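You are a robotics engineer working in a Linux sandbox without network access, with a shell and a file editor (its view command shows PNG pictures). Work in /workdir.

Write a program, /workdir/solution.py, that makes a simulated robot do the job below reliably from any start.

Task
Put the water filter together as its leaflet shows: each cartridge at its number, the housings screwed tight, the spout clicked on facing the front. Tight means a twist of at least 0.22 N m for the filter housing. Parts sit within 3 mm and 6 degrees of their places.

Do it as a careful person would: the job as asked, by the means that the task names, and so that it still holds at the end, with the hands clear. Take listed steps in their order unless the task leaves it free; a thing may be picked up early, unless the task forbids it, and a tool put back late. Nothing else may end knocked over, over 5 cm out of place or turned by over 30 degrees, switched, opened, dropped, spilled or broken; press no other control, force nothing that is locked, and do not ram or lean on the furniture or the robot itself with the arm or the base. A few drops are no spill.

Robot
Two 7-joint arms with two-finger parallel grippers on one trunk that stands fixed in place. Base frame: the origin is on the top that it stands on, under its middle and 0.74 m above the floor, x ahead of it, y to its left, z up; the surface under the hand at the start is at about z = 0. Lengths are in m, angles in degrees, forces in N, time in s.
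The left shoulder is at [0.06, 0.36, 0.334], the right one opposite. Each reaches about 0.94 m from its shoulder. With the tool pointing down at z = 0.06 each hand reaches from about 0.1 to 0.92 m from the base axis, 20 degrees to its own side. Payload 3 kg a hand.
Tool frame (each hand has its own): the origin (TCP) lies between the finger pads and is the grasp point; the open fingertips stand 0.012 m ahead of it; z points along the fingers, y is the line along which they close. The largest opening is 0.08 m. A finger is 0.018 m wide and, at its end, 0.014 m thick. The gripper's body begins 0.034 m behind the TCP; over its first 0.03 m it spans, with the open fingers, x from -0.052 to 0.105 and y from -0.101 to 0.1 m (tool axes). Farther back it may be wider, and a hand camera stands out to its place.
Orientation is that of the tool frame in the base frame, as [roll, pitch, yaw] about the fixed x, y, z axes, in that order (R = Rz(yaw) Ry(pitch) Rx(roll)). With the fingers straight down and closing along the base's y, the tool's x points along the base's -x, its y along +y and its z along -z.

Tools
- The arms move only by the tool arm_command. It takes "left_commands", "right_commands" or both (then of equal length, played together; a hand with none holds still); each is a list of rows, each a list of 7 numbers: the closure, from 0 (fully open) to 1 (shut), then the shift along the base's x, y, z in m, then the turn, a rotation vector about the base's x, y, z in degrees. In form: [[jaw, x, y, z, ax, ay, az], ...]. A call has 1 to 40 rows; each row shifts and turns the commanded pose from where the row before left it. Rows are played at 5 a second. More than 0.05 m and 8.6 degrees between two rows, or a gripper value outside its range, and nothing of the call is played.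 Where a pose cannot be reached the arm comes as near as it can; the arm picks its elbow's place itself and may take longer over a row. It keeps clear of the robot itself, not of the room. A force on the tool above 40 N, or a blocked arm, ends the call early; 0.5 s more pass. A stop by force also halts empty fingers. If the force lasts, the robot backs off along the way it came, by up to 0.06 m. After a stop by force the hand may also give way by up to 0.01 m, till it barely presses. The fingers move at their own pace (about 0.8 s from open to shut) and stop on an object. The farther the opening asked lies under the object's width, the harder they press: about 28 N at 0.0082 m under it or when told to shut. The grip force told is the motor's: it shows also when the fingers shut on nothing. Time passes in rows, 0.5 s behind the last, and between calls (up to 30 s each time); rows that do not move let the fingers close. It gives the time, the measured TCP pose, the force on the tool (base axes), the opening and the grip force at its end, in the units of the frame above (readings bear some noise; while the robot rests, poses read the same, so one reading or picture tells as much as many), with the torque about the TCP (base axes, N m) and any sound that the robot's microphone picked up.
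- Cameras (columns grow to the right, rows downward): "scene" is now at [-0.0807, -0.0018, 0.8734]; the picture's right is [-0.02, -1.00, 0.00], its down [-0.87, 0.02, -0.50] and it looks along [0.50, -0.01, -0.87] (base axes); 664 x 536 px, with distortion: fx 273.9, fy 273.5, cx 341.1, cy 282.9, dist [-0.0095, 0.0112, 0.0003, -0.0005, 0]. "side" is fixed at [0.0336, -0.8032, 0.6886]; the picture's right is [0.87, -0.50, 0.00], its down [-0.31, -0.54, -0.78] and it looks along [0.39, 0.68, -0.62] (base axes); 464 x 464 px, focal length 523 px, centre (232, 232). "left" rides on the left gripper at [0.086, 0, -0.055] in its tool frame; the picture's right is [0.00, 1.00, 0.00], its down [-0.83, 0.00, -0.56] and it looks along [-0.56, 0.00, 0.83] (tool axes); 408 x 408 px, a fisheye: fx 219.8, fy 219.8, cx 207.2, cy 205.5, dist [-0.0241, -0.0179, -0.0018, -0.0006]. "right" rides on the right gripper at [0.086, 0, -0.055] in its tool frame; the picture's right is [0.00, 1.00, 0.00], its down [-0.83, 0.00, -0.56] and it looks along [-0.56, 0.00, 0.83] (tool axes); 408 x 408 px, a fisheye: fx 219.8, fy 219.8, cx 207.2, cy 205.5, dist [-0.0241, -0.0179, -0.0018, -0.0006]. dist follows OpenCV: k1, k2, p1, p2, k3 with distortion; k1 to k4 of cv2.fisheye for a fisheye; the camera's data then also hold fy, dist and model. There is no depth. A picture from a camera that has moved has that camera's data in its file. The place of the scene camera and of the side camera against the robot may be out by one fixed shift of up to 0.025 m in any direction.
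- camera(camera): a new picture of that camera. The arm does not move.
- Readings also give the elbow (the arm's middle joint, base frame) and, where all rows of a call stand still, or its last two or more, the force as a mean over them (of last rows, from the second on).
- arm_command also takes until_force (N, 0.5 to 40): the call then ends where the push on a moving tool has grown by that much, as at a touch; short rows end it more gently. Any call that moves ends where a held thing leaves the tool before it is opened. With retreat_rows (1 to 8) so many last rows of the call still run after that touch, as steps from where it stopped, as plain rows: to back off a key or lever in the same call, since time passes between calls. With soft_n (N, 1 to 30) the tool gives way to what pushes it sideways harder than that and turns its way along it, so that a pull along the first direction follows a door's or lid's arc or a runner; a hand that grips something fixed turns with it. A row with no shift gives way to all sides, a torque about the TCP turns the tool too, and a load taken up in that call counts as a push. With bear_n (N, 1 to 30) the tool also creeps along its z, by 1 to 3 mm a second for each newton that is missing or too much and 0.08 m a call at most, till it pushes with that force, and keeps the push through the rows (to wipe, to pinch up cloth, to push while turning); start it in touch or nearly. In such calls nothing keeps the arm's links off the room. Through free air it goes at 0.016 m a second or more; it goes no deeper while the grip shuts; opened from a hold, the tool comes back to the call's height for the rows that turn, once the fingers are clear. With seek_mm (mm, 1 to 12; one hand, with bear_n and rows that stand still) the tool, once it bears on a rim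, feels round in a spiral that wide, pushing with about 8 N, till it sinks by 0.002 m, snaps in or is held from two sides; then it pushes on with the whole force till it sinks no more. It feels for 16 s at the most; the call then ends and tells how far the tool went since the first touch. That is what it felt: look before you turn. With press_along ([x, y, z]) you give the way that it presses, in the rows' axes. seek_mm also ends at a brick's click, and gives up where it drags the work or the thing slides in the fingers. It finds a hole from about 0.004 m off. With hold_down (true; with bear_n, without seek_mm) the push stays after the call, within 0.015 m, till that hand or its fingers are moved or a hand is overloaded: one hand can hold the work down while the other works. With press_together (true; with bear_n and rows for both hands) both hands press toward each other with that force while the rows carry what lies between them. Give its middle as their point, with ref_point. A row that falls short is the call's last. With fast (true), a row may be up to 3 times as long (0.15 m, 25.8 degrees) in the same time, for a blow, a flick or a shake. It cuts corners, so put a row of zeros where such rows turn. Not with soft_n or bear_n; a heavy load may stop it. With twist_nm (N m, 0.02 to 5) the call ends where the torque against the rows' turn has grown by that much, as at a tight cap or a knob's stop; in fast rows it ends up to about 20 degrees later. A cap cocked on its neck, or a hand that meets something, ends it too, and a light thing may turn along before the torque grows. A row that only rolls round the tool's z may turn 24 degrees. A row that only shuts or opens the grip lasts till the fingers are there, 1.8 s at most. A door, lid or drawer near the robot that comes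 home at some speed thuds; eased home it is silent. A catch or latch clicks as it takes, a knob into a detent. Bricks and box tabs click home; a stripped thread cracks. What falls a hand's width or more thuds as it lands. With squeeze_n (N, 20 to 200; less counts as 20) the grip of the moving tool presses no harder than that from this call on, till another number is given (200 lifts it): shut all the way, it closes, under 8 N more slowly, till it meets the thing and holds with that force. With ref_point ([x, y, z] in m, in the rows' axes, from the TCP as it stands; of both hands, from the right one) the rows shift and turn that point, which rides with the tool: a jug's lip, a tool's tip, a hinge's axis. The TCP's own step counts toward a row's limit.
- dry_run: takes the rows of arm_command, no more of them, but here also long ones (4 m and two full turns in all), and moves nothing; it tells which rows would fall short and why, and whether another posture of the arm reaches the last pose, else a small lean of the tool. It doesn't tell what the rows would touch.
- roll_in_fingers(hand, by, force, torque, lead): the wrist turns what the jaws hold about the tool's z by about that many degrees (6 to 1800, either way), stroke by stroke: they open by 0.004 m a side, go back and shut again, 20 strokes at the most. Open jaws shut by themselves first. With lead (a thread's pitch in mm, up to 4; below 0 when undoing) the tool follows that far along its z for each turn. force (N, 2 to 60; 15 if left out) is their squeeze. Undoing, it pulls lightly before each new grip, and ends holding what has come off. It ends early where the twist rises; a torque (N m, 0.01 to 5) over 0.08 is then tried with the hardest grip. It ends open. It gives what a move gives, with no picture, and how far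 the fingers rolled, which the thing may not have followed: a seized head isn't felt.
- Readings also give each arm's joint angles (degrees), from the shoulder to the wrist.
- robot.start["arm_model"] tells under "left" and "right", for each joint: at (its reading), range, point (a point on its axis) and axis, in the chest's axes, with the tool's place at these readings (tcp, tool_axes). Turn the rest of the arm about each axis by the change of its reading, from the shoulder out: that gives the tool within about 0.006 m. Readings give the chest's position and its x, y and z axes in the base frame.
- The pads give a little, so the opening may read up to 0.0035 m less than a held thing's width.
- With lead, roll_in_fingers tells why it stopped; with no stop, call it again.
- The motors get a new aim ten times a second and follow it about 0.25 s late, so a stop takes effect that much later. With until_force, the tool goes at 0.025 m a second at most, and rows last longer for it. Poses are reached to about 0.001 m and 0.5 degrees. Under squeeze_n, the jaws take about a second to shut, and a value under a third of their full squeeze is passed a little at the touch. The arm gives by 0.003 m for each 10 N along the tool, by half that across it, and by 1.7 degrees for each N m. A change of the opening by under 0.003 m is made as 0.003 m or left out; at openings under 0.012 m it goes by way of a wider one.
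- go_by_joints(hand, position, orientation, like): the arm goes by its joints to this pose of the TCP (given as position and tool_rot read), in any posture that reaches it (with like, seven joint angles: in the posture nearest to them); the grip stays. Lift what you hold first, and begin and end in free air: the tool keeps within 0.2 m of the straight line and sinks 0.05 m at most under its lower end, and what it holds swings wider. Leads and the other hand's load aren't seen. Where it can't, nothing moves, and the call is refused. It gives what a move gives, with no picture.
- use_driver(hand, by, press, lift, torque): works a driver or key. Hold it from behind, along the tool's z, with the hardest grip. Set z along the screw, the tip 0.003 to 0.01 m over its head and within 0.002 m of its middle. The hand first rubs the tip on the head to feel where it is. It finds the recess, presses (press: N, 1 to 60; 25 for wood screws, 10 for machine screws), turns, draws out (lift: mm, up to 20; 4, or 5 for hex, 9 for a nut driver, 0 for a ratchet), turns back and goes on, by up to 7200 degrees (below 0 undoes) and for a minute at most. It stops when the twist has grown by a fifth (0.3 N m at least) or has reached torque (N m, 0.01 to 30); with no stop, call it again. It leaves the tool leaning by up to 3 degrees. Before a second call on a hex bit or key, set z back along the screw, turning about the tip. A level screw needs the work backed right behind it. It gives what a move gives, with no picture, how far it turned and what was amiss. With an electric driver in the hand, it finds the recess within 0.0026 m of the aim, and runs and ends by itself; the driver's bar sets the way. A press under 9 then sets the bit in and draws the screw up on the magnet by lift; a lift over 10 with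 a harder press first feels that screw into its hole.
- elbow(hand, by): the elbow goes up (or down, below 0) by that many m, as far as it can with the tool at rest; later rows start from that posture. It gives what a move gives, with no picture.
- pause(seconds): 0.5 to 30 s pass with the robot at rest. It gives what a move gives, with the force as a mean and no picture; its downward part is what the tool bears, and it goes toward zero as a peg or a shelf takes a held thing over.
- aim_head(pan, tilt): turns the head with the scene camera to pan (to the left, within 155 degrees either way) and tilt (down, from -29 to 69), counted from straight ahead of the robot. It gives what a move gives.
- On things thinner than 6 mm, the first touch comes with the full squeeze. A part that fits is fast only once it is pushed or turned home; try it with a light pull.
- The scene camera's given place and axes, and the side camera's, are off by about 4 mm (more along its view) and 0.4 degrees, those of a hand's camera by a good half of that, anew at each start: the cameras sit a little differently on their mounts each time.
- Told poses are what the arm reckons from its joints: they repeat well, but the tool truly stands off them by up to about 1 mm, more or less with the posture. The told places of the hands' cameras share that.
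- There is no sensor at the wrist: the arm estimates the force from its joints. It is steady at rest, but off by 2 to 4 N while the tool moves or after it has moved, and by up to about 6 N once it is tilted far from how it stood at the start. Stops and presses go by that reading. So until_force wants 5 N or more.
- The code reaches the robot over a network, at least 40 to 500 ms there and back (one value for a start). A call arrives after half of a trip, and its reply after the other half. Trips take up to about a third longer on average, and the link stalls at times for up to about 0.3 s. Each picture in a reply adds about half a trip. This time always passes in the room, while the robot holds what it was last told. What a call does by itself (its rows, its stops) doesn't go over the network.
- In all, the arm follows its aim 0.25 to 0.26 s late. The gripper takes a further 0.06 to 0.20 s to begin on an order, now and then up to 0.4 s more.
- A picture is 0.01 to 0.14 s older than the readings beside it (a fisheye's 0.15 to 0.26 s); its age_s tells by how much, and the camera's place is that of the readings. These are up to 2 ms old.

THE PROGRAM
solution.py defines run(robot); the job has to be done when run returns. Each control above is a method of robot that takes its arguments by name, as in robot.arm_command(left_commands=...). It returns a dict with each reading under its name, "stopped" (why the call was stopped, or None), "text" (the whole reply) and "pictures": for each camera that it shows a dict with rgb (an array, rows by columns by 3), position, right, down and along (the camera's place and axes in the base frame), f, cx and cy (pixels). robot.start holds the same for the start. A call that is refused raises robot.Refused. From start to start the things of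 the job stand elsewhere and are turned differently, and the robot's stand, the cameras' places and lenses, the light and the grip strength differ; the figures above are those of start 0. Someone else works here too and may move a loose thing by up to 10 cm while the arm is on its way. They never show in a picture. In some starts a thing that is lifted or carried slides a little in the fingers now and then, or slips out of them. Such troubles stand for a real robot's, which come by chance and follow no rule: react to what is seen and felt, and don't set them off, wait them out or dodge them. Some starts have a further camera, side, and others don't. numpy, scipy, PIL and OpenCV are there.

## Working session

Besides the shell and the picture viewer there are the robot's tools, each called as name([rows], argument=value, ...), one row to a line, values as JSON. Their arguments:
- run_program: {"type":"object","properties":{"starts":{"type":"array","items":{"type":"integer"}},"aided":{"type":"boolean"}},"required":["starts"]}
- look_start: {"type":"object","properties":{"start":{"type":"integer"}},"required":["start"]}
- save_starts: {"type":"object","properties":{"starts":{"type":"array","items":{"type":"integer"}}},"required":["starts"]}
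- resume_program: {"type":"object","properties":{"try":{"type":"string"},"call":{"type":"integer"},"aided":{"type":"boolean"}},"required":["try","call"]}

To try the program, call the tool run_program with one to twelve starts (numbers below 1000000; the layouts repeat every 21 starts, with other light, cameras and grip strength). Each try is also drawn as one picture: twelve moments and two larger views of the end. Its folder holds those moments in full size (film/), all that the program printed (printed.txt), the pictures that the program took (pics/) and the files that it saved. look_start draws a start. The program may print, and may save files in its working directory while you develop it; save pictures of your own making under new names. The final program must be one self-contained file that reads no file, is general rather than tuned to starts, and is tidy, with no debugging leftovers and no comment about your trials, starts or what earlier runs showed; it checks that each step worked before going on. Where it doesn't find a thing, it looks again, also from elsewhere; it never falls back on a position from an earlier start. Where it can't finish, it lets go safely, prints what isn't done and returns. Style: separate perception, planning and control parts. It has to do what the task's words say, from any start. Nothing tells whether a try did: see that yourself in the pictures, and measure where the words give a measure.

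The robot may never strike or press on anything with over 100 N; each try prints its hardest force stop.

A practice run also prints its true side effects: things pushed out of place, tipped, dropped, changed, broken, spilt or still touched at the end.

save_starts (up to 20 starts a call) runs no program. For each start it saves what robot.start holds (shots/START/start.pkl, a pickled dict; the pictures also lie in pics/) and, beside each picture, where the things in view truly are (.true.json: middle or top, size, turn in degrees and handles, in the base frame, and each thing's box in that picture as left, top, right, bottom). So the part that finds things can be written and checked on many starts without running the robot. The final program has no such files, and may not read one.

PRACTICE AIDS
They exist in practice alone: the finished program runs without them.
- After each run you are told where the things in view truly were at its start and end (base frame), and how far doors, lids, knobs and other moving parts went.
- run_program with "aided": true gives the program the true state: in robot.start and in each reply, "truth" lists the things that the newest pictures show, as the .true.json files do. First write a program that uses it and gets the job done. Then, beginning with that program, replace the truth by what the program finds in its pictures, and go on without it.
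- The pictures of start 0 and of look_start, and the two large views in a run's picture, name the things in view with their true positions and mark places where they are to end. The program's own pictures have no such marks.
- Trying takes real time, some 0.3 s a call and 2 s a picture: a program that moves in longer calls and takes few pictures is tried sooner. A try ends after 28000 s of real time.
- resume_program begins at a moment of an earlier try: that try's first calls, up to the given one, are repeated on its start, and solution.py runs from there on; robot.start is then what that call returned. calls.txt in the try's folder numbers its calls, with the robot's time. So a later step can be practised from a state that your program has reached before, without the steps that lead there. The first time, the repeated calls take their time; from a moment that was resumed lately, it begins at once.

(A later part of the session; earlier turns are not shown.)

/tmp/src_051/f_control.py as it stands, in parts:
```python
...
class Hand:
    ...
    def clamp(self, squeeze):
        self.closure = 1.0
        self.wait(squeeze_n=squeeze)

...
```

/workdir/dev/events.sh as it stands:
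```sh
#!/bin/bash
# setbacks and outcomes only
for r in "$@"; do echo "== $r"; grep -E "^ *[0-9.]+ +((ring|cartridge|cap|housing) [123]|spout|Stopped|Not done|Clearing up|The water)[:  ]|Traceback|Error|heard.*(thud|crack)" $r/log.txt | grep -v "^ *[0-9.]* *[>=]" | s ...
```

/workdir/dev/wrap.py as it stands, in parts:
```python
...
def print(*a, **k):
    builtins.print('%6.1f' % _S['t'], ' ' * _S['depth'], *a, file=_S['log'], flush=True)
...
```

run_program(starts=[51,52,53,54,55,56,57,58,59,60], aided=true)

```text
start 51: the program ran to its end; ended at 1036 s after 600 calls; force stops 2, the hardest at 40 N; side effects: none; picture: runs/051_start51/film.png
truly, at the start (base frame, m): sealing ring middle [0.368, 0.232, 0.021], turned -89.0 degrees; sediment cartridge middle [0.471, 0.339, 0.048], turned -115.0 degrees; end cap middle [0.285, -0.307, 0.007], turned -174.0 degrees; sealing ring middle [0.44, 0.234, 0.021], turned -89.0 degrees; carbon cartridge middle [0.299, 0.299, 0.048], turned -84.0 degrees; end cap middle [0.175, -0.29, 0.007], turned 140.0 degrees; sealing ring middle [0.512, 0.236, 0.021], turned -89.0 degrees; block cartridge middle [0.307, 0.396, 0.048], turned 128.0 degrees; end cap middle [0.448, -0.44, 0.007], turned -54.0 degrees; filter housing middle [0.226, -0.214, 0.052], turned -98.0 degrees; filter housing middle [0.438, -0.265, 0.052], turned -99.0 degrees; filter housing middle [0.557, -0.246, 0.026], turned 124.0 degrees; filter spout middle [0.518, 0.024, 0.031], turned -170.0 degrees; seal rest middle [0.44, 0.234, 0.009], turned -89.0 degrees; filter leaflet middle [0.69, 0.113, 0.133], turned -89.0 degrees; water filter base middle [0.37, 0.007, 0.03], turned -90.0 degrees
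truly, at the end (base frame, m): sealing ring middle [0.371, -0.068, 0.04], turned -91.0 degrees; sediment cartridge middle [0.37, 0.113, 0.086], turned -144.0 degrees; end cap middle [0.369, 0.023, 0.132], turned -159.0 degrees; sealing ring middle [0.37, 0.022, 0.04], turned -120.0 degrees; carbon cartridge middle [0.369, 0.022, 0.086], turned -85.0 degrees; end cap middle [0.371, -0.068, 0.132], turned 113.0 degrees; sealing ring middle [0.37, 0.112, 0.04], turned -136.0 degrees; block cartridge middle [0.37, -0.068, 0.086], turned 130.0 degrees; end cap middle [0.37, 0.113, 0.132], turned 37.0 degrees; filter housing middle [0.37, 0.022, 0.095], turned 147.0 degrees; filter housing middle [0.369, 0.112, 0.095], turned -48.0 degrees; filter housing middle [0.37, -0.068, 0.095], turned -24.0 degrees; filter spout middle [0.346, -0.132, 0.069], turned -90.0 degrees; seal rest middle [0.439, 0.235, 0.009], turned -88.0 degrees

start 52: the program ran to its end; ended at 1038 s after 627 calls; force stops 0; side effects: none; picture: runs/051_start52/film.png
truly, at the start (base frame, m): sealing ring middle [0.313, 0.28, 0.021], turned -89.0 degrees; sediment cartridge middle [0.337, 0.412, 0.048], turned -169.0 degrees; end cap middle [0.382, -0.349, 0.007], turned -81.0 degrees; sealing ring middle [0.385, 0.28, 0.021], turned -89.0 degrees; carbon cartridge middle [0.215, 0.278, 0.048], turned 29.0 degrees; end cap middle [0.18, -0.111, 0.007], turned 151.0 degrees; sealing ring middle [0.457, 0.281, 0.021], turned -89.0 degrees; block cartridge middle [0.343, 0.533, 0.048], turned 118.0 degrees; end cap middle [0.547, -0.28, 0.007], turned 50.0 degrees; filter housing middle [0.273, -0.163, 0.052], turned -81.0 degrees; filter housing middle [0.383,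 -0.194, 0.026], turned -112.0 degrees; filter housing middle [0.468, -0.06, 0.052], turned -59.0 degrees; filter spout middle [0.451, 0.044, 0.031], turned -147.0 degrees; seal rest middle [0.385, 0.28, 0.009], turned -89.0 degrees; filter leaflet middle [0.655, 0.107, 0.133], turned -93.0 degrees; water filter base middle [0.32, 0.057, 0.03], turned -90.0 degrees
truly, at the end (base frame, m): sealing ring middle [0.32, -0.018, 0.04], turned -62.0 degrees; sediment cartridge middle [0.32, 0.163, 0.086], turned 145.0 degrees; end cap middle [0.321, 0.072, 0.132], turned -19.0 degrees; sealing ring middle [0.32, 0.073, 0.04], turned -122.0 degrees; carbon cartridge middle [0.32, 0.072, 0.086], turned 45.0 degrees; end cap middle [0.321, -0.019, 0.132], turned -166.0 degrees; sealing ring middle [0.319, 0.162, 0.04], turned -131.0 degrees; block cartridge middle [0.321, -0.018, 0.086], turned 30.0 degrees; end cap middle [0.321, 0.163, 0.133], turned 120.0 degrees; filter housing middle [0.32, 0.072, 0.095], turned -56.0 degrees; filter housing middle [0.32, -0.018, 0.095], turned -51.0 degrees; filter housing middle [0.32, 0.162, 0.095], turned -36.0 degrees; filter spout middle [0.295, -0.082, 0.069], turned -90.0 degrees; seal rest middle [0.384, 0.281, 0.009], turned -89.0 degrees

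start 53: the program ran to its end; ended at 1199 s after 698 calls; force stops 0; side effects: none; picture: runs/051_start53/film.png
truly, at the start (base frame, m): sealing ring middle [0.35, 0.232, 0.021], turned -82.0 degrees; sediment cartridge middle [0.465, 0.364, 0.048], turned -96.0 degrees; end cap middle [0.35, -0.35, 0.007], turned -36.0 degrees; sealing ring middle [0.422, 0.242, 0.021], turned -82.0 degrees; carbon cartridge middle [0.35, 0.391, 0.048], turned 123.0 degrees; end cap middle [0.259, -0.07, 0.007], turned 150.0 degrees; sealing ring middle [0.493, 0.252, 0.021], turned -82.0 degrees; block cartridge middle [0.384, 0.492, 0.048], turned 58.0 degrees; end cap middle [0.115, -0.242, 0.007], turned -143.0 degrees; filter housing middle [0.354, -0.225, 0.052], turned -120.0 degrees; filter housing middle [0.492, -0.257, 0.052], turned -72.0 degrees; filter housing middle [0.562, -0.164, 0.026], turned -177.0 degrees; filter spout middle [0.479, -0.016, 0.031], turned -158.0 degrees; seal rest middle [0.422, 0.242, 0.009], turned -82.0 degrees; filter leaflet middle [0.687, 0.154, 0.133], turned -90.0 degrees; water filter base middle [0.37, 0.007, 0.03], turned -90.0 degrees
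truly, at the end (base frame, m): sealing ring middle [0.37, -0.068, 0.04], turned -90.0 degrees; sediment cartridge middle [0.369, 0.112, 0.086], turned -140.0 degrees; end cap middle [0.369, 0.022, 0.132], turned 37.0 degrees; sealing ring middle [0.369, 0.023, 0.04], turned -98.0 degrees; carbon cartridge middle [0.369, 0.022, 0.086], turned 61.0 degrees; end cap middle [0.368, 0.112, 0.132], turned 120.0 degrees; sealing ring middle [0.368, 0.113, 0.04], turned -131.0 degrees; block cartridge middle [0.368, -0.068, 0.086], turned -17.0 degrees; end cap middle [0.369, -0.068, 0.132], turned 171.0 degrees; filter housing middle [0.369, 0.022, 0.095], turned -83.0 degrees; filter housing middle [0.369, 0.112, 0.095], turned -17.0 degrees; filter housing middle [0.369, -0.068, 0.095], turned 157.0 degrees; filter spout middle [0.344, -0.131, 0.069], turned -92.0 degrees; seal rest middle [0.422, 0.242, 0.009], turned -82.0 degrees; filter leaflet middle [0.687, 0.154, 0.133], turned -90.0 degrees

start 54: the program ran to its end; ended at 1507 s after 770 calls; force stops 4, the hardest at 72 N; side effects: none; picture: runs/051_start54/film.png
truly, at the start (base frame, m): sealing ring middle [0.324, 0.239, 0.021], turned -90.0 degrees; sediment cartridge middle [0.343, 0.408, 0.048], turned -102.0 degrees; end cap middle [0.266, -0.332, 0.007], turned 17.0 degrees; sealing ring middle [0.396, 0.239, 0.021], turned -90.0 degrees; carbon cartridge middle [0.244, 0.23, 0.048], turned -136.0 degrees; end cap middle [0.17, -0.169, 0.007], turned -57.0 degrees; sealing ring middle [0.468, 0.239, 0.021], turned -90.0 degrees; block cartridge middle [0.27, 0.33, 0.048], turned -101.0 degrees; end cap middle [0.434, -0.373, 0.007], turned 133.0 degrees; filter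 housing middle [0.303, -0.214, 0.026], turned -20.0 degrees; filter housing middle [0.405, -0.241, 0.052], turned -89.0 degrees; filter housing middle [0.524, -0.211, 0.052], turned -74.0 degrees; filter spout middle [0.445, -0.072, 0.01], turned 1.0 degrees; filter leaflet middle [0.617, 0.098, 0.133], turned -90.0 degrees; seal rest middle [0.396, 0.239, 0.009], turned -90.0 degrees; water filter base middle [0.32, 0.007, 0.03], turned -90.0 degrees
truly, at the end (base frame, m): sealing ring middle [0.314, -0.063, 0.04], turned -139.0 degrees; sediment cartridge middle [0.33, 0.116, 0.086], turned -152.0 degrees; end cap middle [0.315, -0.064, 0.132], turned 40.0 degrees; sealing ring middle [0.329, 0.116, 0.04], turned -127.0 degrees; carbon cartridge middle [0.321, 0.026, 0.086], turned -142.0 degrees; end cap middle [0.321, 0.026, 0.132], turned -78.0 degrees; sealing ring middle [0.322, 0.025, 0.04], turned -145.0 degrees; block cartridge middle [0.314, -0.063, 0.086], turned -90.0 degrees; end cap middle [0.329, 0.115, 0.132], turned -171.0 degrees; filter housing middle [0.315, -0.064, 0.095], turned -39.0 degrees; filter housing middle [0.322, 0.026, 0.095], turned -58.0 degrees; filter housing middle [0.329, 0.116, 0.095], turned -26.0 degrees; filter spout middle [0.285, -0.125, 0.069], turned -95.0 degrees; seal rest middle [0.396, 0.239, 0.009], turned -90.0 degrees

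start 55: the program ran to its end; ended at 1387 s after 672 calls; force stops 3, the hardest at 65 N; side effects: none; picture: runs/051_start55/film.png
truly, at the start (base frame, m): sealing ring middle [0.28, 0.252, 0.021], turned -91.0 degrees; sediment cartridge middle [0.286, 0.328, 0.048], turned -110.0 degrees; end cap middle [0.152, -0.161, 0.007], turned -179.0 degrees; sealing ring middle [0.352, 0.252, 0.021], turned -91.0 degrees; carbon cartridge middle [0.195, 0.262, 0.048], turned -82.0 degrees; end cap middle [0.163, -0.258, 0.007], turned 172.0 degrees; sealing ring middle [0.424, 0.251, 0.021], turned -91.0 degrees; block cartridge middle [0.227, 0.494, 0.048], turned -57.0 degrees; end cap middle [0.317, -0.374, 0.007], turned 176.0 degrees; filter housing middle [0.244, -0.233, 0.052], turned -74.0 degrees; filter housing middle [0.33, -0.24, 0.052], turned -84.0 degrees; filter housing middle [0.478, -0.17, 0.052], turned -38.0 degrees; filter spout middle [0.394, -0.061, 0.031], turned -155.0 degrees; filter leaflet middle [0.596, 0.129, 0.133], turned -86.0 degrees; seal rest middle [0.352, 0.252, 0.009], turned -91.0 degrees; water filter base middle [0.27, 0.007, 0.03], turned -90.0 degrees
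truly, at the end (base frame, m): sealing ring middle [0.268, -0.069, 0.04], turned 105.0 degrees; sediment cartridge middle [0.271, 0.111, 0.086], turned -142.0 degrees; end cap middle [0.27, 0.021, 0.132], turned 74.0 degrees; sealing ring middle [0.27, 0.022, 0.04], turned -137.0 degrees; carbon cartridge middle [0.269, 0.021, 0.086], turned -99.0 degrees; end cap middle [0.267, -0.069, 0.132], turned 141.0 degrees; sealing ring middle [0.271, 0.112, 0.04], turned 109.0 degrees; block cartridge middle [0.268, -0.069, 0.086], turned -73.0 degrees; end cap middle [0.27, 0.111, 0.132], turned -171.0 degrees; filter housing middle [0.269, 0.021, 0.095], turned -52.0 degrees; filter housing middle [0.267, -0.069, 0.095], turned -62.0 degrees; filter housing middle [0.271, 0.111, 0.095], turned 12.0 degrees; filter spout middle [0.242, -0.132, 0.069], turned -91.0 degrees; seal rest middle [0.351, 0.252, 0.009], turned -91.0 degrees; filter leaflet middle [0.596, 0.129, 0.133], turned -86.0 degrees

start 56: the program ran to its end; ended at 998 s after 598 calls; force stops 0; side effects: none; picture: runs/051_start56/film.png
truly, at the start (base frame, m): sealing ring middle [0.374, 0.275, 0.021], turned -90.0 degrees; sediment cartridge middle [0.502, 0.405, 0.048], turned -76.0 degrees; end cap middle [0.523, -0.281, 0.007], turned 76.0 degrees; sealing ring middle [0.446, 0.275, 0.021], turned -90.0 degrees; carbon cartridge middle [0.293, 0.273, 0.048], turned -89.0 degrees; end cap middle [0.224, -0.238, 0.007], turned -123.0 degrees; sealing ring middle [0.518, 0.275, 0.021], turned -90.0 degrees; block cartridge middle [0.421, 0.372, 0.048], turned 179.0 degrees; end cap middle [0.621, -0.109, 0.007], turned 109.0 degrees; filter housing middle [0.343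, -0.19, 0.026], turned 172.0 degrees; filter housing middle [0.454, -0.195, 0.052], turned -76.0 degrees; filter housing middle [0.534, -0.164, 0.052], turned -88.0 degrees; filter spout middle [0.485, -0.002, 0.031], turned -149.0 degrees; filter leaflet middle [0.668, 0.202, 0.133], turned -90.0 degrees; seal rest middle [0.446, 0.275, 0.009], turned -90.0 degrees; water filter base middle [0.37, 0.057, 0.03], turned -90.0 degrees
truly, at the end (base frame, m): sealing ring middle [0.37, -0.017, 0.04], turned -48.0 degrees; sediment cartridge middle [0.37, 0.162, 0.086], turned -106.0 degrees; end cap middle [0.371, 0.162, 0.132], turned 143.0 degrees; sealing ring middle [0.371, 0.163, 0.041], turned -119.0 degrees; carbon cartridge middle [0.37, 0.073, 0.086], turned -105.0 degrees; end cap middle [0.37, -0.016, 0.132], turned -153.0 degrees; sealing ring middle [0.37, 0.072, 0.04], turned -109.0 degrees; block cartridge middle [0.37, -0.017, 0.086], turned 119.0 degrees; end cap middle [0.371, 0.074, 0.132], turned 139.0 degrees; filter housing middle [0.37, -0.017, 0.095], turned -35.0 degrees; filter housing middle [0.37, 0.163, 0.095], turned -51.0 degrees; filter housing middle [0.37, 0.073, 0.095], turned -63.0 degrees; filter spout middle [0.345, -0.081, 0.069], turned -90.0 degrees; seal rest middle [0.445, 0.275, 0.009], turned -90.0 degrees; filter leaflet middle [0.668, 0.202, 0.133], turned -90.0 degrees

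start 57: the program ran to its end; ended at 1624 s after 769 calls; force stops 1, the hardest at 40 N; side effects: none; picture: runs/051_start57/film.png
truly, at the start (base frame, m): sealing ring middle [0.224, 0.24, 0.021], turned -95.0 degrees; sediment cartridge middle [0.377, 0.311, 0.048], turned -87.0 degrees; end cap middle [0.161, -0.266, 0.007], turned -66.0 degrees; sealing ring middle [0.295, 0.234, 0.021], turned -95.0 degrees; carbon cartridge middle [0.286, 0.328, 0.048], turned -31.0 degrees; end cap middle [0.428, -0.343, 0.007], turned 153.0 degrees; sealing ring middle [0.367, 0.229, 0.021], turned -95.0 degrees; block cartridge middle [0.186, 0.475, 0.048], turned 84.0 degrees; end cap middle [0.314, -0.4, 0.007], turned -112.0 degrees; filter housing middle [0.235, -0.254, 0.052], turned -93.0 degrees; filter housing middle [0.327, -0.25, 0.026], turned -147.0 degrees; filter housing middle [0.397, -0.106, 0.026], turned 72.0 degrees; filter spout middle [0.385, 0.034, 0.031], turned 174.0 degrees; filter leaflet middle [0.571, 0.165, 0.133], turned -93.0 degrees; water filter base middle [0.27, 0.007, 0.03], turned -90.0 degrees; seal rest middle [0.295, 0.234, 0.009], turned -95.0 degrees
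truly, at the end (base frame, m): sealing ring middle [0.269, -0.068, 0.04], turned -56.0 degrees; sediment cartridge middle [0.268, 0.112, 0.086], turned -83.0 degrees; end cap middle [0.268, -0.068, 0.132], turned -34.0 degrees; sealing ring middle [0.268, 0.022, 0.04], turned -47.0 degrees; carbon cartridge middle [0.268, 0.022, 0.086], turned -60.0 degrees; end cap middle [0.268, 0.112, 0.132], turned -116.0 degrees; sealing ring middle [0.267, 0.112, 0.041], turned -93.0 degrees; block cartridge middle [0.268, -0.068, 0.086], turned -21.0 degrees; end cap middle [0.269, 0.023, 0.132], turned -37.0 degrees; filter housing middle [0.267, 0.112, 0.095], turned -172.0 degrees; filter housing middle [0.268, -0.068, 0.095], turned 7.0 degrees; filter housing middle [0.268, 0.022, 0.095], turned -29.0 degrees; filter spout middle [0.244, -0.133, 0.069], turned -89.0 degrees; filter leaflet middle [0.571, 0.165, 0.133], turned -93.0 degrees; seal rest middle [0.294, 0.235, 0.009], turned -94.0 degrees

start 58: the program ran to its end; ended at 1533 s after 796 calls; force stops 0; side effects: none; picture: runs/051_start58/film.png
truly, at the start (base frame, m): sealing ring middle [0.309, 0.13, 0.021], turned -89.0 degrees; sediment cartridge middle [0.471, 0.213, 0.048], turned 153.0 degrees; end cap middle [0.524, -0.514, 0.007], turned -125.0 degrees; sealing ring middle [0.381, 0.131, 0.021], turned -89.0 degrees; carbon cartridge middle [0.322, 0.253, 0.048], turned -149.0 degrees; end cap middle [0.169, -0.202, 0.007], turned -144.0 degrees; sealing ring middle [0.453, 0.133, 0.021], turned -89.0 degrees; block cartridge middle [0.37, 0.375, 0.048], turned -51.0 degrees; end cap middle [0.207, -0.392, 0.007], turned -137.0 degrees; filter housing middle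 [0.305, -0.331, 0.052], turned -92.0 degrees; filter housing middle [0.393, -0.358, 0.026], turned -91.0 degrees; filter housing middle [0.572, -0.237, 0.052], turned -91.0 degrees; filter spout middle [0.488, -0.079, 0.031], turned -147.0 degrees; filter leaflet middle [0.651, 0.068, 0.133], turned -91.0 degrees; water filter base middle [0.32, -0.093, 0.03], turned -90.0 degrees; seal rest middle [0.381, 0.131, 0.009], turned -89.0 degrees
truly, at the end (base frame, m): sealing ring middle [0.321, -0.166, 0.04], turned -54.0 degrees; sediment cartridge middle [0.325, 0.013, 0.086], turned 107.0 degrees; end cap middle [0.325, 0.012, 0.132], turned -57.0 degrees; sealing ring middle [0.323, -0.077, 0.04], turned -56.0 degrees; carbon cartridge middle [0.323, -0.077, 0.086], turned -103.0 degrees; end cap middle [0.323, -0.077, 0.132], turned -114.0 degrees; sealing ring middle [0.324, 0.013, 0.04], turned -104.0 degrees; block cartridge middle [0.322, -0.167, 0.086], turned 143.0 degrees; end cap middle [0.323, -0.167, 0.133], turned -100.0 degrees; filter housing middle [0.323, -0.077, 0.095], turned -145.0 degrees; filter housing middle [0.321, -0.167, 0.095], turned -21.0 degrees; filter housing middle [0.324, 0.013, 0.095], turned -54.0 degrees; filter spout middle [0.296, -0.231, 0.069], turned -91.0 degrees

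start 59: the program ran to its end; ended at 2229 s after 1036 calls; force stops 1, the hardest at 112 N; side effects: none; picture: runs/051_start59/film.png
truly, at the start (base frame, m): sealing ring middle [0.261, 0.239, 0.021], turned -87.0 degrees; sediment cartridge middle [0.316, 0.374, 0.048], turned -74.0 degrees; end cap middle [0.347, -0.408, 0.007], turned 18.0 degrees; sealing ring middle [0.333, 0.242, 0.021], turned -87.0 degrees; carbon cartridge middle [0.231, 0.328, 0.048], turned -96.0 degrees; end cap middle [0.102, -0.072, 0.007], turned 114.0 degrees; sealing ring middle [0.405, 0.246, 0.021], turned -87.0 degrees; block cartridge middle [0.379, 0.435, 0.048], turned -75.0 degrees; end cap middle [0.173, -0.182, 0.007], turned 118.0 degrees; filter housing middle [0.258, -0.214, 0.026], turned -141.0 degrees; filter housing middle [0.344, -0.225, 0.052], turned -84.0 degrees; filter housing middle [0.466, -0.245, 0.026], turned -56.0 degrees; filter spout middle [0.409, -0.005, 0.031], turned -163.0 degrees; filter leaflet middle [0.583, 0.101, 0.133], turned -94.0 degrees; seal rest middle [0.333, 0.242, 0.009], turned -87.0 degrees; water filter base middle [0.27, 0.007, 0.03], turned -90.0 degrees
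truly, at the end (base frame, m): sealing ring middle [0.269, -0.068, 0.04], turned 155.0 degrees; sediment cartridge middle [0.27, 0.112, 0.086], turned -119.0 degrees; sealing ring middle [0.27, 0.022, 0.04], turned -159.0 degrees; carbon cartridge middle [0.269, 0.022, 0.086], turned -110.0 degrees; end cap middle [0.269, 0.022, 0.132], turned 114.0 degrees; sealing ring middle [0.269, 0.112, 0.04], turned -164.0 degrees; block cartridge middle [0.268, -0.068, 0.086], turned -151.0 degrees; end cap middle [0.268, -0.069, 0.132], turned 148.0 degrees; filter housing middle [0.269, -0.068, 0.095], turned 80.0 degrees; filter housing middle [0.269, 0.022, 0.095], turned 28.0 degrees; filter housing middle [0.27, 0.112, 0.095], turned 59.0 degrees; filter spout middle [0.588, -0.119, 0.037], turned -77.0 degrees; seal rest middle [0.332, 0.243, 0.009], turned -87.0 degrees; filter leaflet middle [0.584, 0.101, 0.133], turned -94.0 degrees

start 60: the program ran to its end; ended at 1379 s after 707 calls; force stops 1, the hardest at 42 N; side effects: none; picture: runs/051_start60/film.png
truly, at the start (base frame, m): sealing ring middle [0.361, 0.233, 0.021], turned -91.0 degrees; sediment cartridge middle [0.366, 0.323, 0.048], turned -116.0 degrees; end cap middle [0.356, -0.404, 0.007], turned 138.0 degrees; sealing ring middle [0.433, 0.231, 0.021], turned -91.0 degrees; carbon cartridge middle [0.238, 0.343, 0.048], turned -35.0 degrees; end cap middle [0.235, -0.228, 0.007], turned 172.0 degrees; sealing ring middle [0.505, 0.23, 0.021], turned -91.0 degrees; block cartridge middle [0.376, 0.403, 0.048], turned -5.0 degrees; end cap middle [0.479, -0.306, 0.007], turned -157.0 degrees; filter housing middle [0.354, -0.219, 0.052], turned -94.0 degrees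; filter housing middle [0.445, -0.219, 0.052], turned -75.0 degrees; filter housing middle [0.559, -0.224, 0.052], turned -78.0 degrees; filter spout middle [0.465, -0.101, 0.031], turned -173.0 degrees; seal rest middle [0.433, 0.231, 0.009], turned -91.0 degrees; filter leaflet middle [0.679, 0.102, 0.133], turned -94.0 degrees; water filter base middle [0.37, 0.007, 0.03], turned -90.0 degrees
truly, at the end (base frame, m): sealing ring middle [0.369, -0.066, 0.04], turned -114.0 degrees; sediment cartridge middle [0.371, 0.114, 0.086], turned -147.0 degrees; end cap middle [0.369, 0.023, 0.132], turned -162.0 degrees; sealing ring middle [0.37, 0.023, 0.04], turned -155.0 degrees; carbon cartridge middle [0.37, 0.024, 0.086], turned -50.0 degrees; end cap middle [0.368, -0.067, 0.132], turned 142.0 degrees; sealing ring middle [0.37, 0.114, 0.04], turned -142.0 degrees; block cartridge middle [0.369, -0.066, 0.086], turned -89.0 degrees; end cap middle [0.371, 0.115, 0.132], turned -114.0 degrees; filter housing middle [0.369, -0.067, 0.095], turned -87.0 degrees; filter housing middle [0.37, 0.023, 0.095], turned -37.0 degrees; filter housing middle [0.37, 0.113, 0.095], turned -27.0 degrees; filter spout middle [0.344, -0.13, 0.069], turned -91.0 degrees; seal rest middle [0.433, 0.232, 0.009], turned -92.0 degrees
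```

```bash
cd /workdir; dev/events.sh runs/051_start5[1-9] runs/051_start60; cat > dev/stops.sh <<'E'
#!/bin/bash
# force stops with the calls before them
for r in "$@"; do echo "== $r"; grep -B${B:-2} "passed its limit" $r/log.txt | sed -E "s/ +/ /g; s/STOP stopped( in row)?/STOP/; s/\(right hand\): |\(left hand\): //; s/the force on the tool passed its limit at//; s/\(the readings.*//; s/\[ /[/g; s/ \]/]/g; s/'//g; s/(-?0\. )+0\.\]/0]/" | cut -c1-${W:-170}; done
E
chmod +x dev/stops.sh; B=3 dev/stops.sh runs/051_start59 runs/051_start54 runs/051_start55
```

```text
== runs/051_start51
 812.1 housing 2: the housing is not down and tight
1035.6 The water filter is put together.
== runs/051_start52
 362.2 cap 1: the cap has moved
 367.5 cap 1: the cap has moved
 650.0 housing 1: the housing is not down and tight
1037.6 The water filter is put together.
== runs/051_start53
 779.8 housing 3: the right hand was stopped: the held thing left the tool
1064.7 spout: the right hand was stopped: the held thing left the tool
1198.8 The water filter is put together.
== runs/051_start54
 773.0 housing 1: the housing is not down and tight
1003.1 housing 2: the housing is not down and tight
1261.7 . #656 arm r 11 x [ 66.8 -20.8 150. 0. 0. 0. ] -> [ 530.2 -260.9 194.5] [-179.9 -25.2 166.2] F [-0.8 -0.9 0.4] Mz -0.12 gap 0.0 27.9 STOP the h
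1261.7 spout: the right hand was stopped: the held thing left the tool
1326.3 spout: the right hand was stopped: the held thing left the tool
1506.7 The water filter is put together.
== runs/051_start55
 927.9 housing 1: the housing is not down and tight
1386.9 The water filter is put together.
== runs/051_start56
 998.3 The water filter is put together.
== runs/051_start57
 907.4 housing 2: the housing has moved
1257.7 housing 3: go_by_joints was refused: it found no way there; nothing moved
1623.4 The water filter is put together.
== runs/051_start58
 142.4 . #72 arm l 10 x [ -0. -0. 150. 0. 0. 0.] -> [363.5 114. 181.3] [179.8 0. 135.2] F [-0.5 0.6 -0.6] Mz -0.15 gap 0.0 23.3 STOP the held thing le
 142.4 ring 2: the left hand was stopped: the held thing left the tool
 227.4 . #106 go_ l -> [381.6 30.2 185.7] [179.8 0.1 75.8] F [-1.1 0.6 0. ] Mz 0.12 gap 0.0 22.7 STOP the held thing left the tool
 227.4 ring 2: the left arm was stopped: the held thing left the tool
 308.8 . #139 go_ l -> [339.9 -66.8 183.1] [179.6 -0.6 119.9] F [1.1 0.2 0.3] Mz 0.07 gap 0.0 22.7 STOP the held thing left the tool
 308.8 ring 2: the left arm was stopped: the held thing left the tool
 376.0 ring 2: the fingers did not get down beside the ring
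 542.4 cartridge 2: the left hand was stopped: the held thing left the tool
 709.2 cap 1: the cap has moved
1061.1 housing 1: the housing is not down and tight
1254.5 housing 2: the housing is not down and tight
1533.1 The water filter is put together.
== runs/051_start59
 519.1 . #346 arm r 10 x [ 34.8 20.1 150. 0. 0. 0. ] -> [ 379.7 -204.3 241.6] [ 180. -14.8 -150.2] F [-1.1 0.5 -0.9] Mz -0.06 gap 34.7 0.1 STOP the he
 519.1 housing 1: the right hand was stopped: the held thing left the tool
 698.8 housing 1: the housing is not down and tight
 887.4 housing 2: go_by_joints was refused: it found no way there; nothing moved
 920.8 housing 2: the housing is no longer where it was
1015.3 housing 2: the right hand was stopped: the force on the tool changed by as much as was asked
1488.4 spout: the right hand was stopped: the held thing left the tool
1673.9 spout: the spout has moved
1673.9 spout: no spout is within reach
1880.6 spout: no spout is within reach
1981.8 spout: no spout is within reach
2038.3 spout: no spout is within reach
2085.2 spout: no spout is within reach
2114.1 spout: no spout is within reach
2156.9 spout: no spout is within reach
2209.8 spout: no spout is within reach
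2209.8 Stopped: Setback('spout could not be fitted')
2228.5 Not done: spout
== runs/051_start60
 198.6 ring 3: the left arm was stopped: the held thing left the tool
 274.1 ring 3: the fingers did not get down beside the ring
 290.2 ring 3: the fingers did not get down beside the ring
 396.8 ring 3: the part is not on its seat
 963.6 housing 1: the housing is not down and tight
1379.0 The water filter is put together.
== runs/051_start59
 665.5 . #403 arm l 8 x [1.1 -1.5 -35.1 0. 0. -0.] {until_force: 9} -> [270.6 109.5 136.9] [-180. 0. -90.] F [-0.3 0. -1.3] Mz -0.08 gap 62.8 0.0 
 666.9 . #404 arm l 1 x [0] {squeeze_n: 40} -> [270.5 109.6 136.6] [179.9 0.1 -90.] F [-0.5 0.2 -1.2] Mz -0.08 gap 51.1 38.5 
 675.4 . #405 arm l 40 x [0. 0. -1.9 -0.4 0.4 -234.] {twist_nm: 0.45} -> [269.8 109.8 136.8] [-179.9 -0.1 35.9] F [0.5 -0.3 1.] Mz -0.07 gap 50.7 38.5 
 676.3 . #406 arm l 1 x [0] -> [269.9 109.9 136.9] [-180. 0.1 36.1] F [1. -0.4 -0.2] Mz 0.02 gap 57.7 0.0 STOP 1  112 N 
== runs/051_start54
 747.4 . #417 arm r 3 x [0. 0. 0. 0. -0. -2.] -> [318.7 112.6 136.1] [180. -0.1 -57.8] F [-3.9 1.1 -2.5] Mz 0.04 gap 51.2 40.2 
 748.8 . #418 arm r 3 x [0. 0. 0. 0. -0. -2.] -> [318.8 112.6 136.1] [-180. -0.1 -59.4] F [-3.2 0.9 -1.7] Mz 0.46 gap 51.2 39.7 
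 750.2 . #419 arm r 3 x [0. 0. 0. 0. -0. -1.] -> [320.6 112.6 136.1] [179.8 0. -60.5] F [-1.9 3.3 -8.] Mz -0.35 gap 51.2 40.4 
 751.6 . #420 arm r 3 x [0. 0. 0. -0. -0. -2.] -> [318.8 113.2 136.1] [180. -0.1 -61.3] F [-6.6 -1.7 0.2] Mz -0.13 gap 51.4 39.8 STOP 3  40 N 
 753.2 . #421 arm r 1 x [0] -> [317.6 111.6 136.] [-179.8 0. -61.6] F [3.4 5.9 -9.1] Mz 0.02 gap 62.6 2.8 STOP 1  61 N 
--
 964.5 . #516 arm l 3 x [0. 0. 0. 0. 0. -2.] -> [319.7 26. 136.] [179.9 -0.2 66.9] F [4.3 2.6 0.3] Mz 0.1 gap 51.7 40.6 
 966.4 . #517 arm l 3 x [0. 0. 0. 0. 0. -2.] -> [317. 25.9 136.3] [-179.9 -0.1 64.9] F [-3.9 3.7 -1.3] Mz 0.33 gap 50.5 40.2 
 967.9 . #518 arm l 3 x [0. 0. 0. -0. 0. -1.] -> [317.1 25.9 136.3] [-180. -0.1 64.6] F [-7.9 6.6 0.6] Mz -0.29 gap 50.5 39.4 
 969.1 . #519 arm l 3 x [0. 0. 0. 0. 0. -2.] -> [317. 26.3 136.3] [180. -0.1 64.] F [-4.1 3. 3.] Mz -0.42 gap 50.7 40.2 STOP 3  40 N 
 971.4 . #520 arm l 1 x [0] -> [316.5 26.9 135.7] [179.2 -0.1 63.9] F [2.5 -0.8 -5.5] Mz -0.12 gap 51.9 1.4 STOP 1  72 N 
== runs/051_start55
 135.1 . #59 go_ r -> [270.2 113.3 160.2] [179.9 -0.2 -133.7] F [1.3 0.6 1.5] Mz 0.0 gap 80.0 0.0 
 137.6 . #61 arm r 1 x [0] -> [270.1 112.3 159.8] [179.8 -0.2 -133.7] F [1.2 0.3 1.1] Mz 0.01 gap 36.5 0.1 
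 140.0 . #62 arm r 7 x [0.2 0. -79.8 0. -0.3 0.1] -> [270.4 112.8 79.4] [-179.8 0.1 -133.7] F [1. -0.6 2.1] Mz -0.07 gap 36.5 0.2 
 142.4 . #63 arm r 7 x [0. 0. -13. 0] {until_force: 6} -> [270. 112.1 72.3] [180. 0. -133.6] F [2.8 0. 0.7] Mz -0.03 gap 36.5 0.1 STOP 7  40 N 
 144.0 . #64 arm r 1 x [0. 0. -1. 0] -> [270. 112.2 71.9] [180. 0.1 -133.6] F [2. 0.7 1.] Mz 0.02 gap 36.5 0.0 STOP 1  40 N 
--
 904.2 . #451 arm r 3 x [0. 0. 0. -0. 0. -2.] -> [268.9 111.7 136.2] [180. 0.1 -55.] F [1. 6.3 1.2] Mz -0.01 gap 51.5 39.1 
 905.8 . #452 arm r 3 x [0. 0. 0. -0. 0. -2.] -> [268.9 111.7 136.2] [-180. 0.1 -56.5] F [1.4 6.3 1.2] Mz 0.17 gap 51.5 39.9 
 907.3 . #453 arm r 3 x [0. 0. 0. -0. 0. -1.] -> [268.8 111.7 136.2] [180. 0.1 -57.4] F [1.1 6.2 1.2] Mz 0.63 gap 51.5 39.2 
 909.1 . #454 arm r 1 x [0] -> [269. 111.4 136.4] [-179.9 0.1 -57.7] F [2.5 2. 1.5] Mz -0.03 gap 56.6 1.4 STOP 1  65 N 
```

View /workdir/runs/051_start59/film.png

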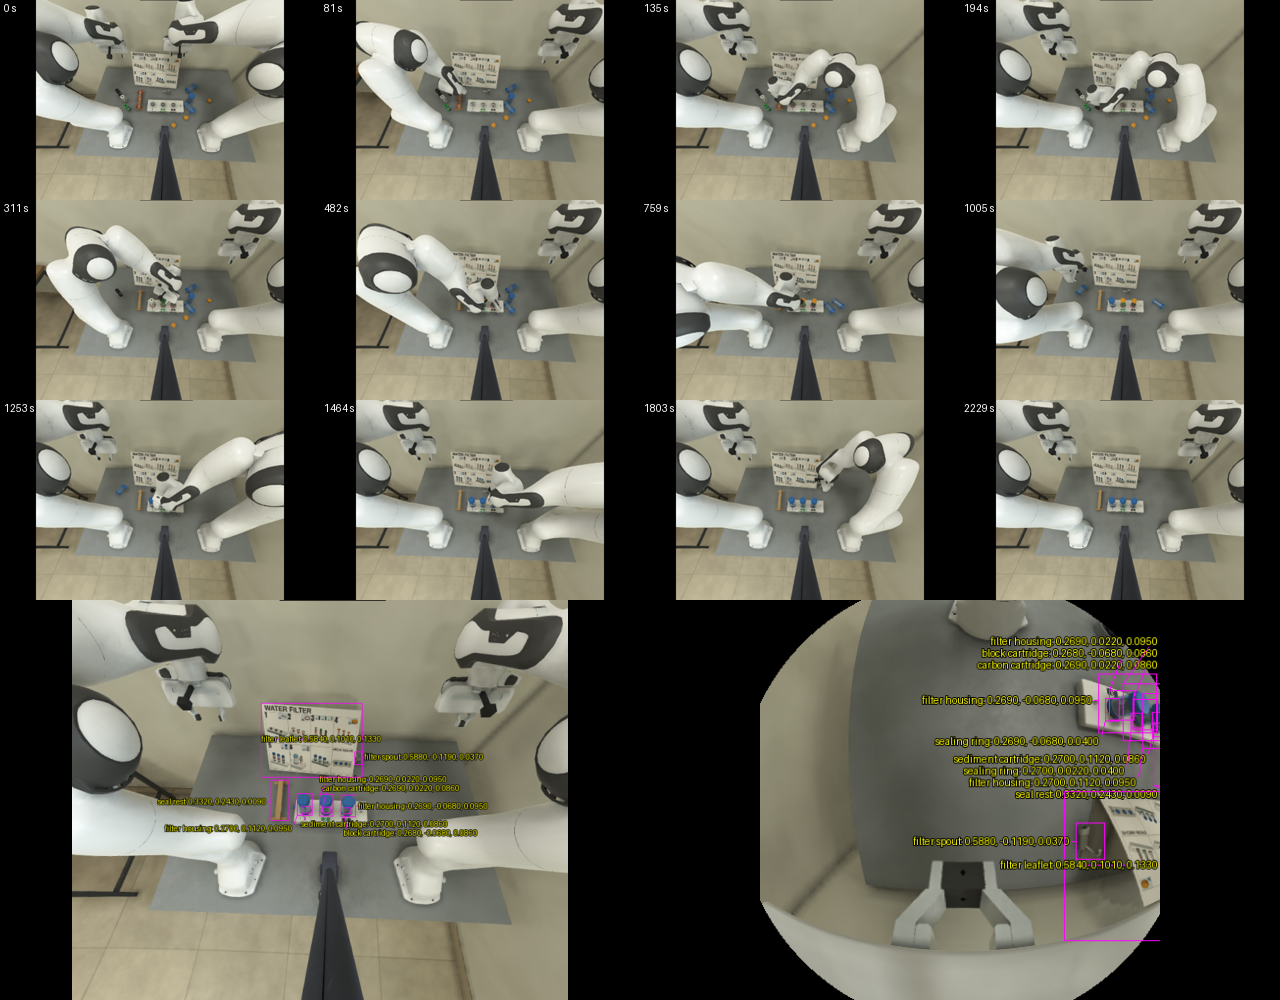

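```bash
cd /workdir; cat > dev/opens.py <<'E'
# every clamp..open sequence while screwing, from the logs
import re,sys,glob,numpy as np,pickle
num=r'-?[0-9.]+'
def parse(l):
    m=re.match(r' *([0-9.]+) +\. #(\d+) arm (\w) (\d+) x \[(.*?)\] *(\{.*?\})? *-> \[(.*?)\] \[(.*?)\] F \[(.*?)\] Mz (\S+) gap (\S+) (\S+) ?(STOP.*)?',l)
    if not m: return None
    f=lambda s:np.array(s.split(),float); st=re.search(r'limit at (\d+) N',l)
    return dict(t=float(m[1]),n=int(m[4]),hand=m[3],d=f(m[5]),opt=m[6] or '',p=f(m[7]),r=f(m[8]),F=f(m[9]),Mz=float(m[10]),gap=float(m[11]),grip=float(m[12]),stop=int(st[1]) if st else 0)
out=[]
for run in sys.argv[1:]:
    inside=False; seq=None
    for l in open(run+'/log.txt'):
        if '> screw' in l: inside=True; k=0
        elif re.search(r'= gauge|> complete|> recover',l): inside=False; seq=None
        c=parse(l) if inside else None
        if not c: continue
        if 'squeeze' in c['opt']: seq=[c]; k+=1
        elif seq and c['n']==1 and not c['d'].any() and not c['opt']:
            last=seq[-1]; wind=[x for x in seq if x['n']==3]
            out.append(dict(run=run[5:],t=c['t'],k=k,grip=seq[0]['grip'],g0=seq[0]['gap'],g1=last['gap'],wind=len(wind),Mz=last['Mz'],F=last['F'],yaw=last['r'][2],open=c['gap'],stop=c['stop'],wstop=max(x['stop'] for x in seq),caught=c['gap']<61.9 or c['stop']>0,dz=c['p'][2]-last['p'][2],z=last['p'][2])); seq=None
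        elif seq: seq.append(c)
pickle.dump(out,open('/tmp/opens.pkl','wb'))
def rate(name,sel): s=[o for o in out if sel(o)]; print('%-34s n %4d caught %3d  stops on opening %s  in turning %s'%(name,len(s),sum(o['caught'] for o in s),sorted(o['stop'] for o in s if o['stop']),sorted(o['wstop'] for o in s if o['wstop'])))
for w in (0,1):
    for lo,hi in ((0,24),(24,31),(31,37),(37,50)): rate('wind %d grip %d-%d'%(w,lo,hi),lambda o:bool(o['wind'])==w and lo<=o['grip']<hi)
for o in out:
    if o['caught'] or o['wstop']: print('%-12s %6.0f k%d grip %.0f gap %.1f>%.1f wind %2d Mz %5.2f F %s yaw %6.1f z %.1f -> %.1f stop %d/%d'%(o['run'],o['t'],o['k'],o['grip'],o['g0'],o['g1'],o['wind'],o['Mz'],o['F'],o['yaw'],o['z'],o['open'],o['wstop'],o['stop']))
E
python dev/opens.py runs/04[1-9]_* runs/05[01]_* 2>&1 | cut -c1-170
```

```text
wind 0 grip 0-24                   n   18 caught   0  stops on opening []  in turning []
wind 0 grip 24-31                  n  185 caught   0  stops on opening []  in turning []
wind 0 grip 31-37                  n  139 caught   0  stops on opening []  in turning []
wind 0 grip 37-50                  n  174 caught   1  stops on opening [112]  in turning []
wind 1 grip 0-24                   n    4 caught   1  stops on opening []  in turning []
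wind 1 grip 24-31                  n   62 caught   8  stops on opening [42, 46]  in turning [40, 42, 48, 71]
wind 1 grip 31-37                  n   38 caught   4  stops on opening []  in turning [40, 44]
wind 1 grip 37-50                  n   57 caught   5  stops on opening [45, 52, 61, 65, 72]  in turning [40, 40, 40, 41]
041_start11     904 k5 grip 32 gap 51.6>51.6 wind  9 Mz  0.81 F [ 2.5 -5.1  2.3] yaw  -91.0 z 136.1 -> 60.8 stop 0/0
041_start3      946 k5 grip 42 gap 51.4>51.4 wind 10 Mz  1.09 F [-0.5 -1.7  0.8] yaw  -90.8 z 136.3 -> 62.4 stop 0/45
041_start9      801 k5 grip 26 gap 51.9>51.9 wind 10 Mz  1.00 F [0.3 3.2 1.8] yaw  -93.4 z 136.2 -> 61.2 stop 0/0
042_start15    1717 k5 grip 34 gap 51.8>51.6 wind 12 Mz  0.25 F [-2.5 -4.1  6.5] yaw  -93.5 z 136.1 -> 62.6 stop 44/0
042_start15    2055 k5 grip 34 gap 51.0>50.8 wind  7 Mz  0.57 F [-1.4 -4.5  2.2] yaw  -86.3 z 135.8 -> 61.6 stop 0/0
043_start40    1099 k5 grip 42 gap 51.7>51.3 wind 10 Mz  0.56 F [ 0.7 -5.5 -0.5] yaw  -90.1 z 136.1 -> 56.2 stop 0/52
047_start28    2617 k5 grip 40 gap 51.6>51.6 wind  1 Mz  0.02 F [-2.5  2.6  1.6] yaw   74.9 z 136.1 -> 62.6 stop 41/0
047_start32    2007 k5 grip 29 gap 51.7>51.7 wind 10 Mz  1.00 F [ 1.9 -0.5 -5.2] yaw   90.1 z 136.1 -> 61.4 stop 0/0
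049_start43    2362 k5 grip 33 gap 51.7>51.5 wind  9 Mz  0.58 F [ 2.4 -2.7  0.9] yaw   90.2 z 136.2 -> 61.8 stop 0/0
049_start44    1260 k5 grip 28 gap 51.6>51.6 wind 12 Mz  0.95 F [-1.8 -4.9 -1.8] yaw   88.7 z 135.9 -> 55.5 stop 0/46
049_start44    1297 k1 grip 28 gap 51.9>51.9 wind  2 Mz -0.58 F [-7.1  2.3  1.2] yaw  -92.0 z 136.1 -> 62.7 stop 48/0
049_start44    1303 k2 grip 28 gap 51.6>51.6 wind  2 Mz  0.62 F [-2.3 -2.6  1. ] yaw  -92.2 z 136.0 -> 62.7 stop 40/0
049_start44    1630 k5 grip 28 gap 51.3>51.0 wind 10 Mz  0.24 F [-10.   -6.8   4. ] yaw  -91.6 z 135.9 -> 61.5 stop 71/0
049_start45    3489 k5 grip 29 gap 51.7>51.2 wind 13 Mz  0.37 F [ 3.6  1.8 -0.4] yaw   84.9 z 136.1 -> 61.6 stop 0/0
049_start49    2446 k5 grip 27 gap 52.0>51.8 wind 11 Mz  0.01 F [-2.  -3.5  2.8] yaw  -92.4 z 136.2 -> 61.0 stop 42/0
051_start51     796 k5 grip 31 gap 51.5>51.5 wind  8 Mz  0.21 F [ 0.5 -2.9 -0.1] yaw  -87.5 z 136.2 -> 61.8 stop 40/0
051_start52     634 k5 grip 23 gap 51.8>51.8 wind 10 Mz  0.74 F [-0.7  3.   0.8] yaw  -60.0 z 136.3 -> 60.6 stop 0/0
051_start54     753 k5 grip 40 gap 51.2>51.4 wind 11 Mz -0.13 F [-6.6 -1.7  0.2] yaw  -61.3 z 136.1 -> 62.6 stop 40/61
051_start54     971 k5 grip 40 gap 51.7>50.7 wind  7 Mz -0.42 F [-4.1  3.   3. ] yaw   64.0 z 136.3 -> 51.9 stop 40/72
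051_start55     909 k5 grip 39 gap 51.5>51.5 wind  8 Mz  0.63 F [1.1 6.2 1.2] yaw  -57.4 z 136.2 -> 56.6 stop 0/65
051_start57    1181 k5 grip 38 gap 51.8>51.0 wind  5 Mz -0.38 F [-4.7  2.5  5.8] yaw   96.4 z 136.3 -> 62.9 stop 40/0
051_start58    1237 k5 grip 29 gap 51.4>51.3 wind 10 Mz  0.85 F [ 1.8 -5.2  1.4] yaw  -89.2 z 136.0 -> 61.8 stop 0/0
051_start59     676 k1 grip 38 gap 51.1>50.7 wind  0 Mz -0.07 F [ 0.5 -0.3  1. ] yaw   35.9 z 136.8 -> 57.7 stop 0/112
051_start60     945 k5 grip 29 gap 52.0>51.9 wind 10 Mz  0.70 F [ 1.9 -5.8 -0.5] yaw   89.7 z 136.3 -> 62.2 stop 0/42
```

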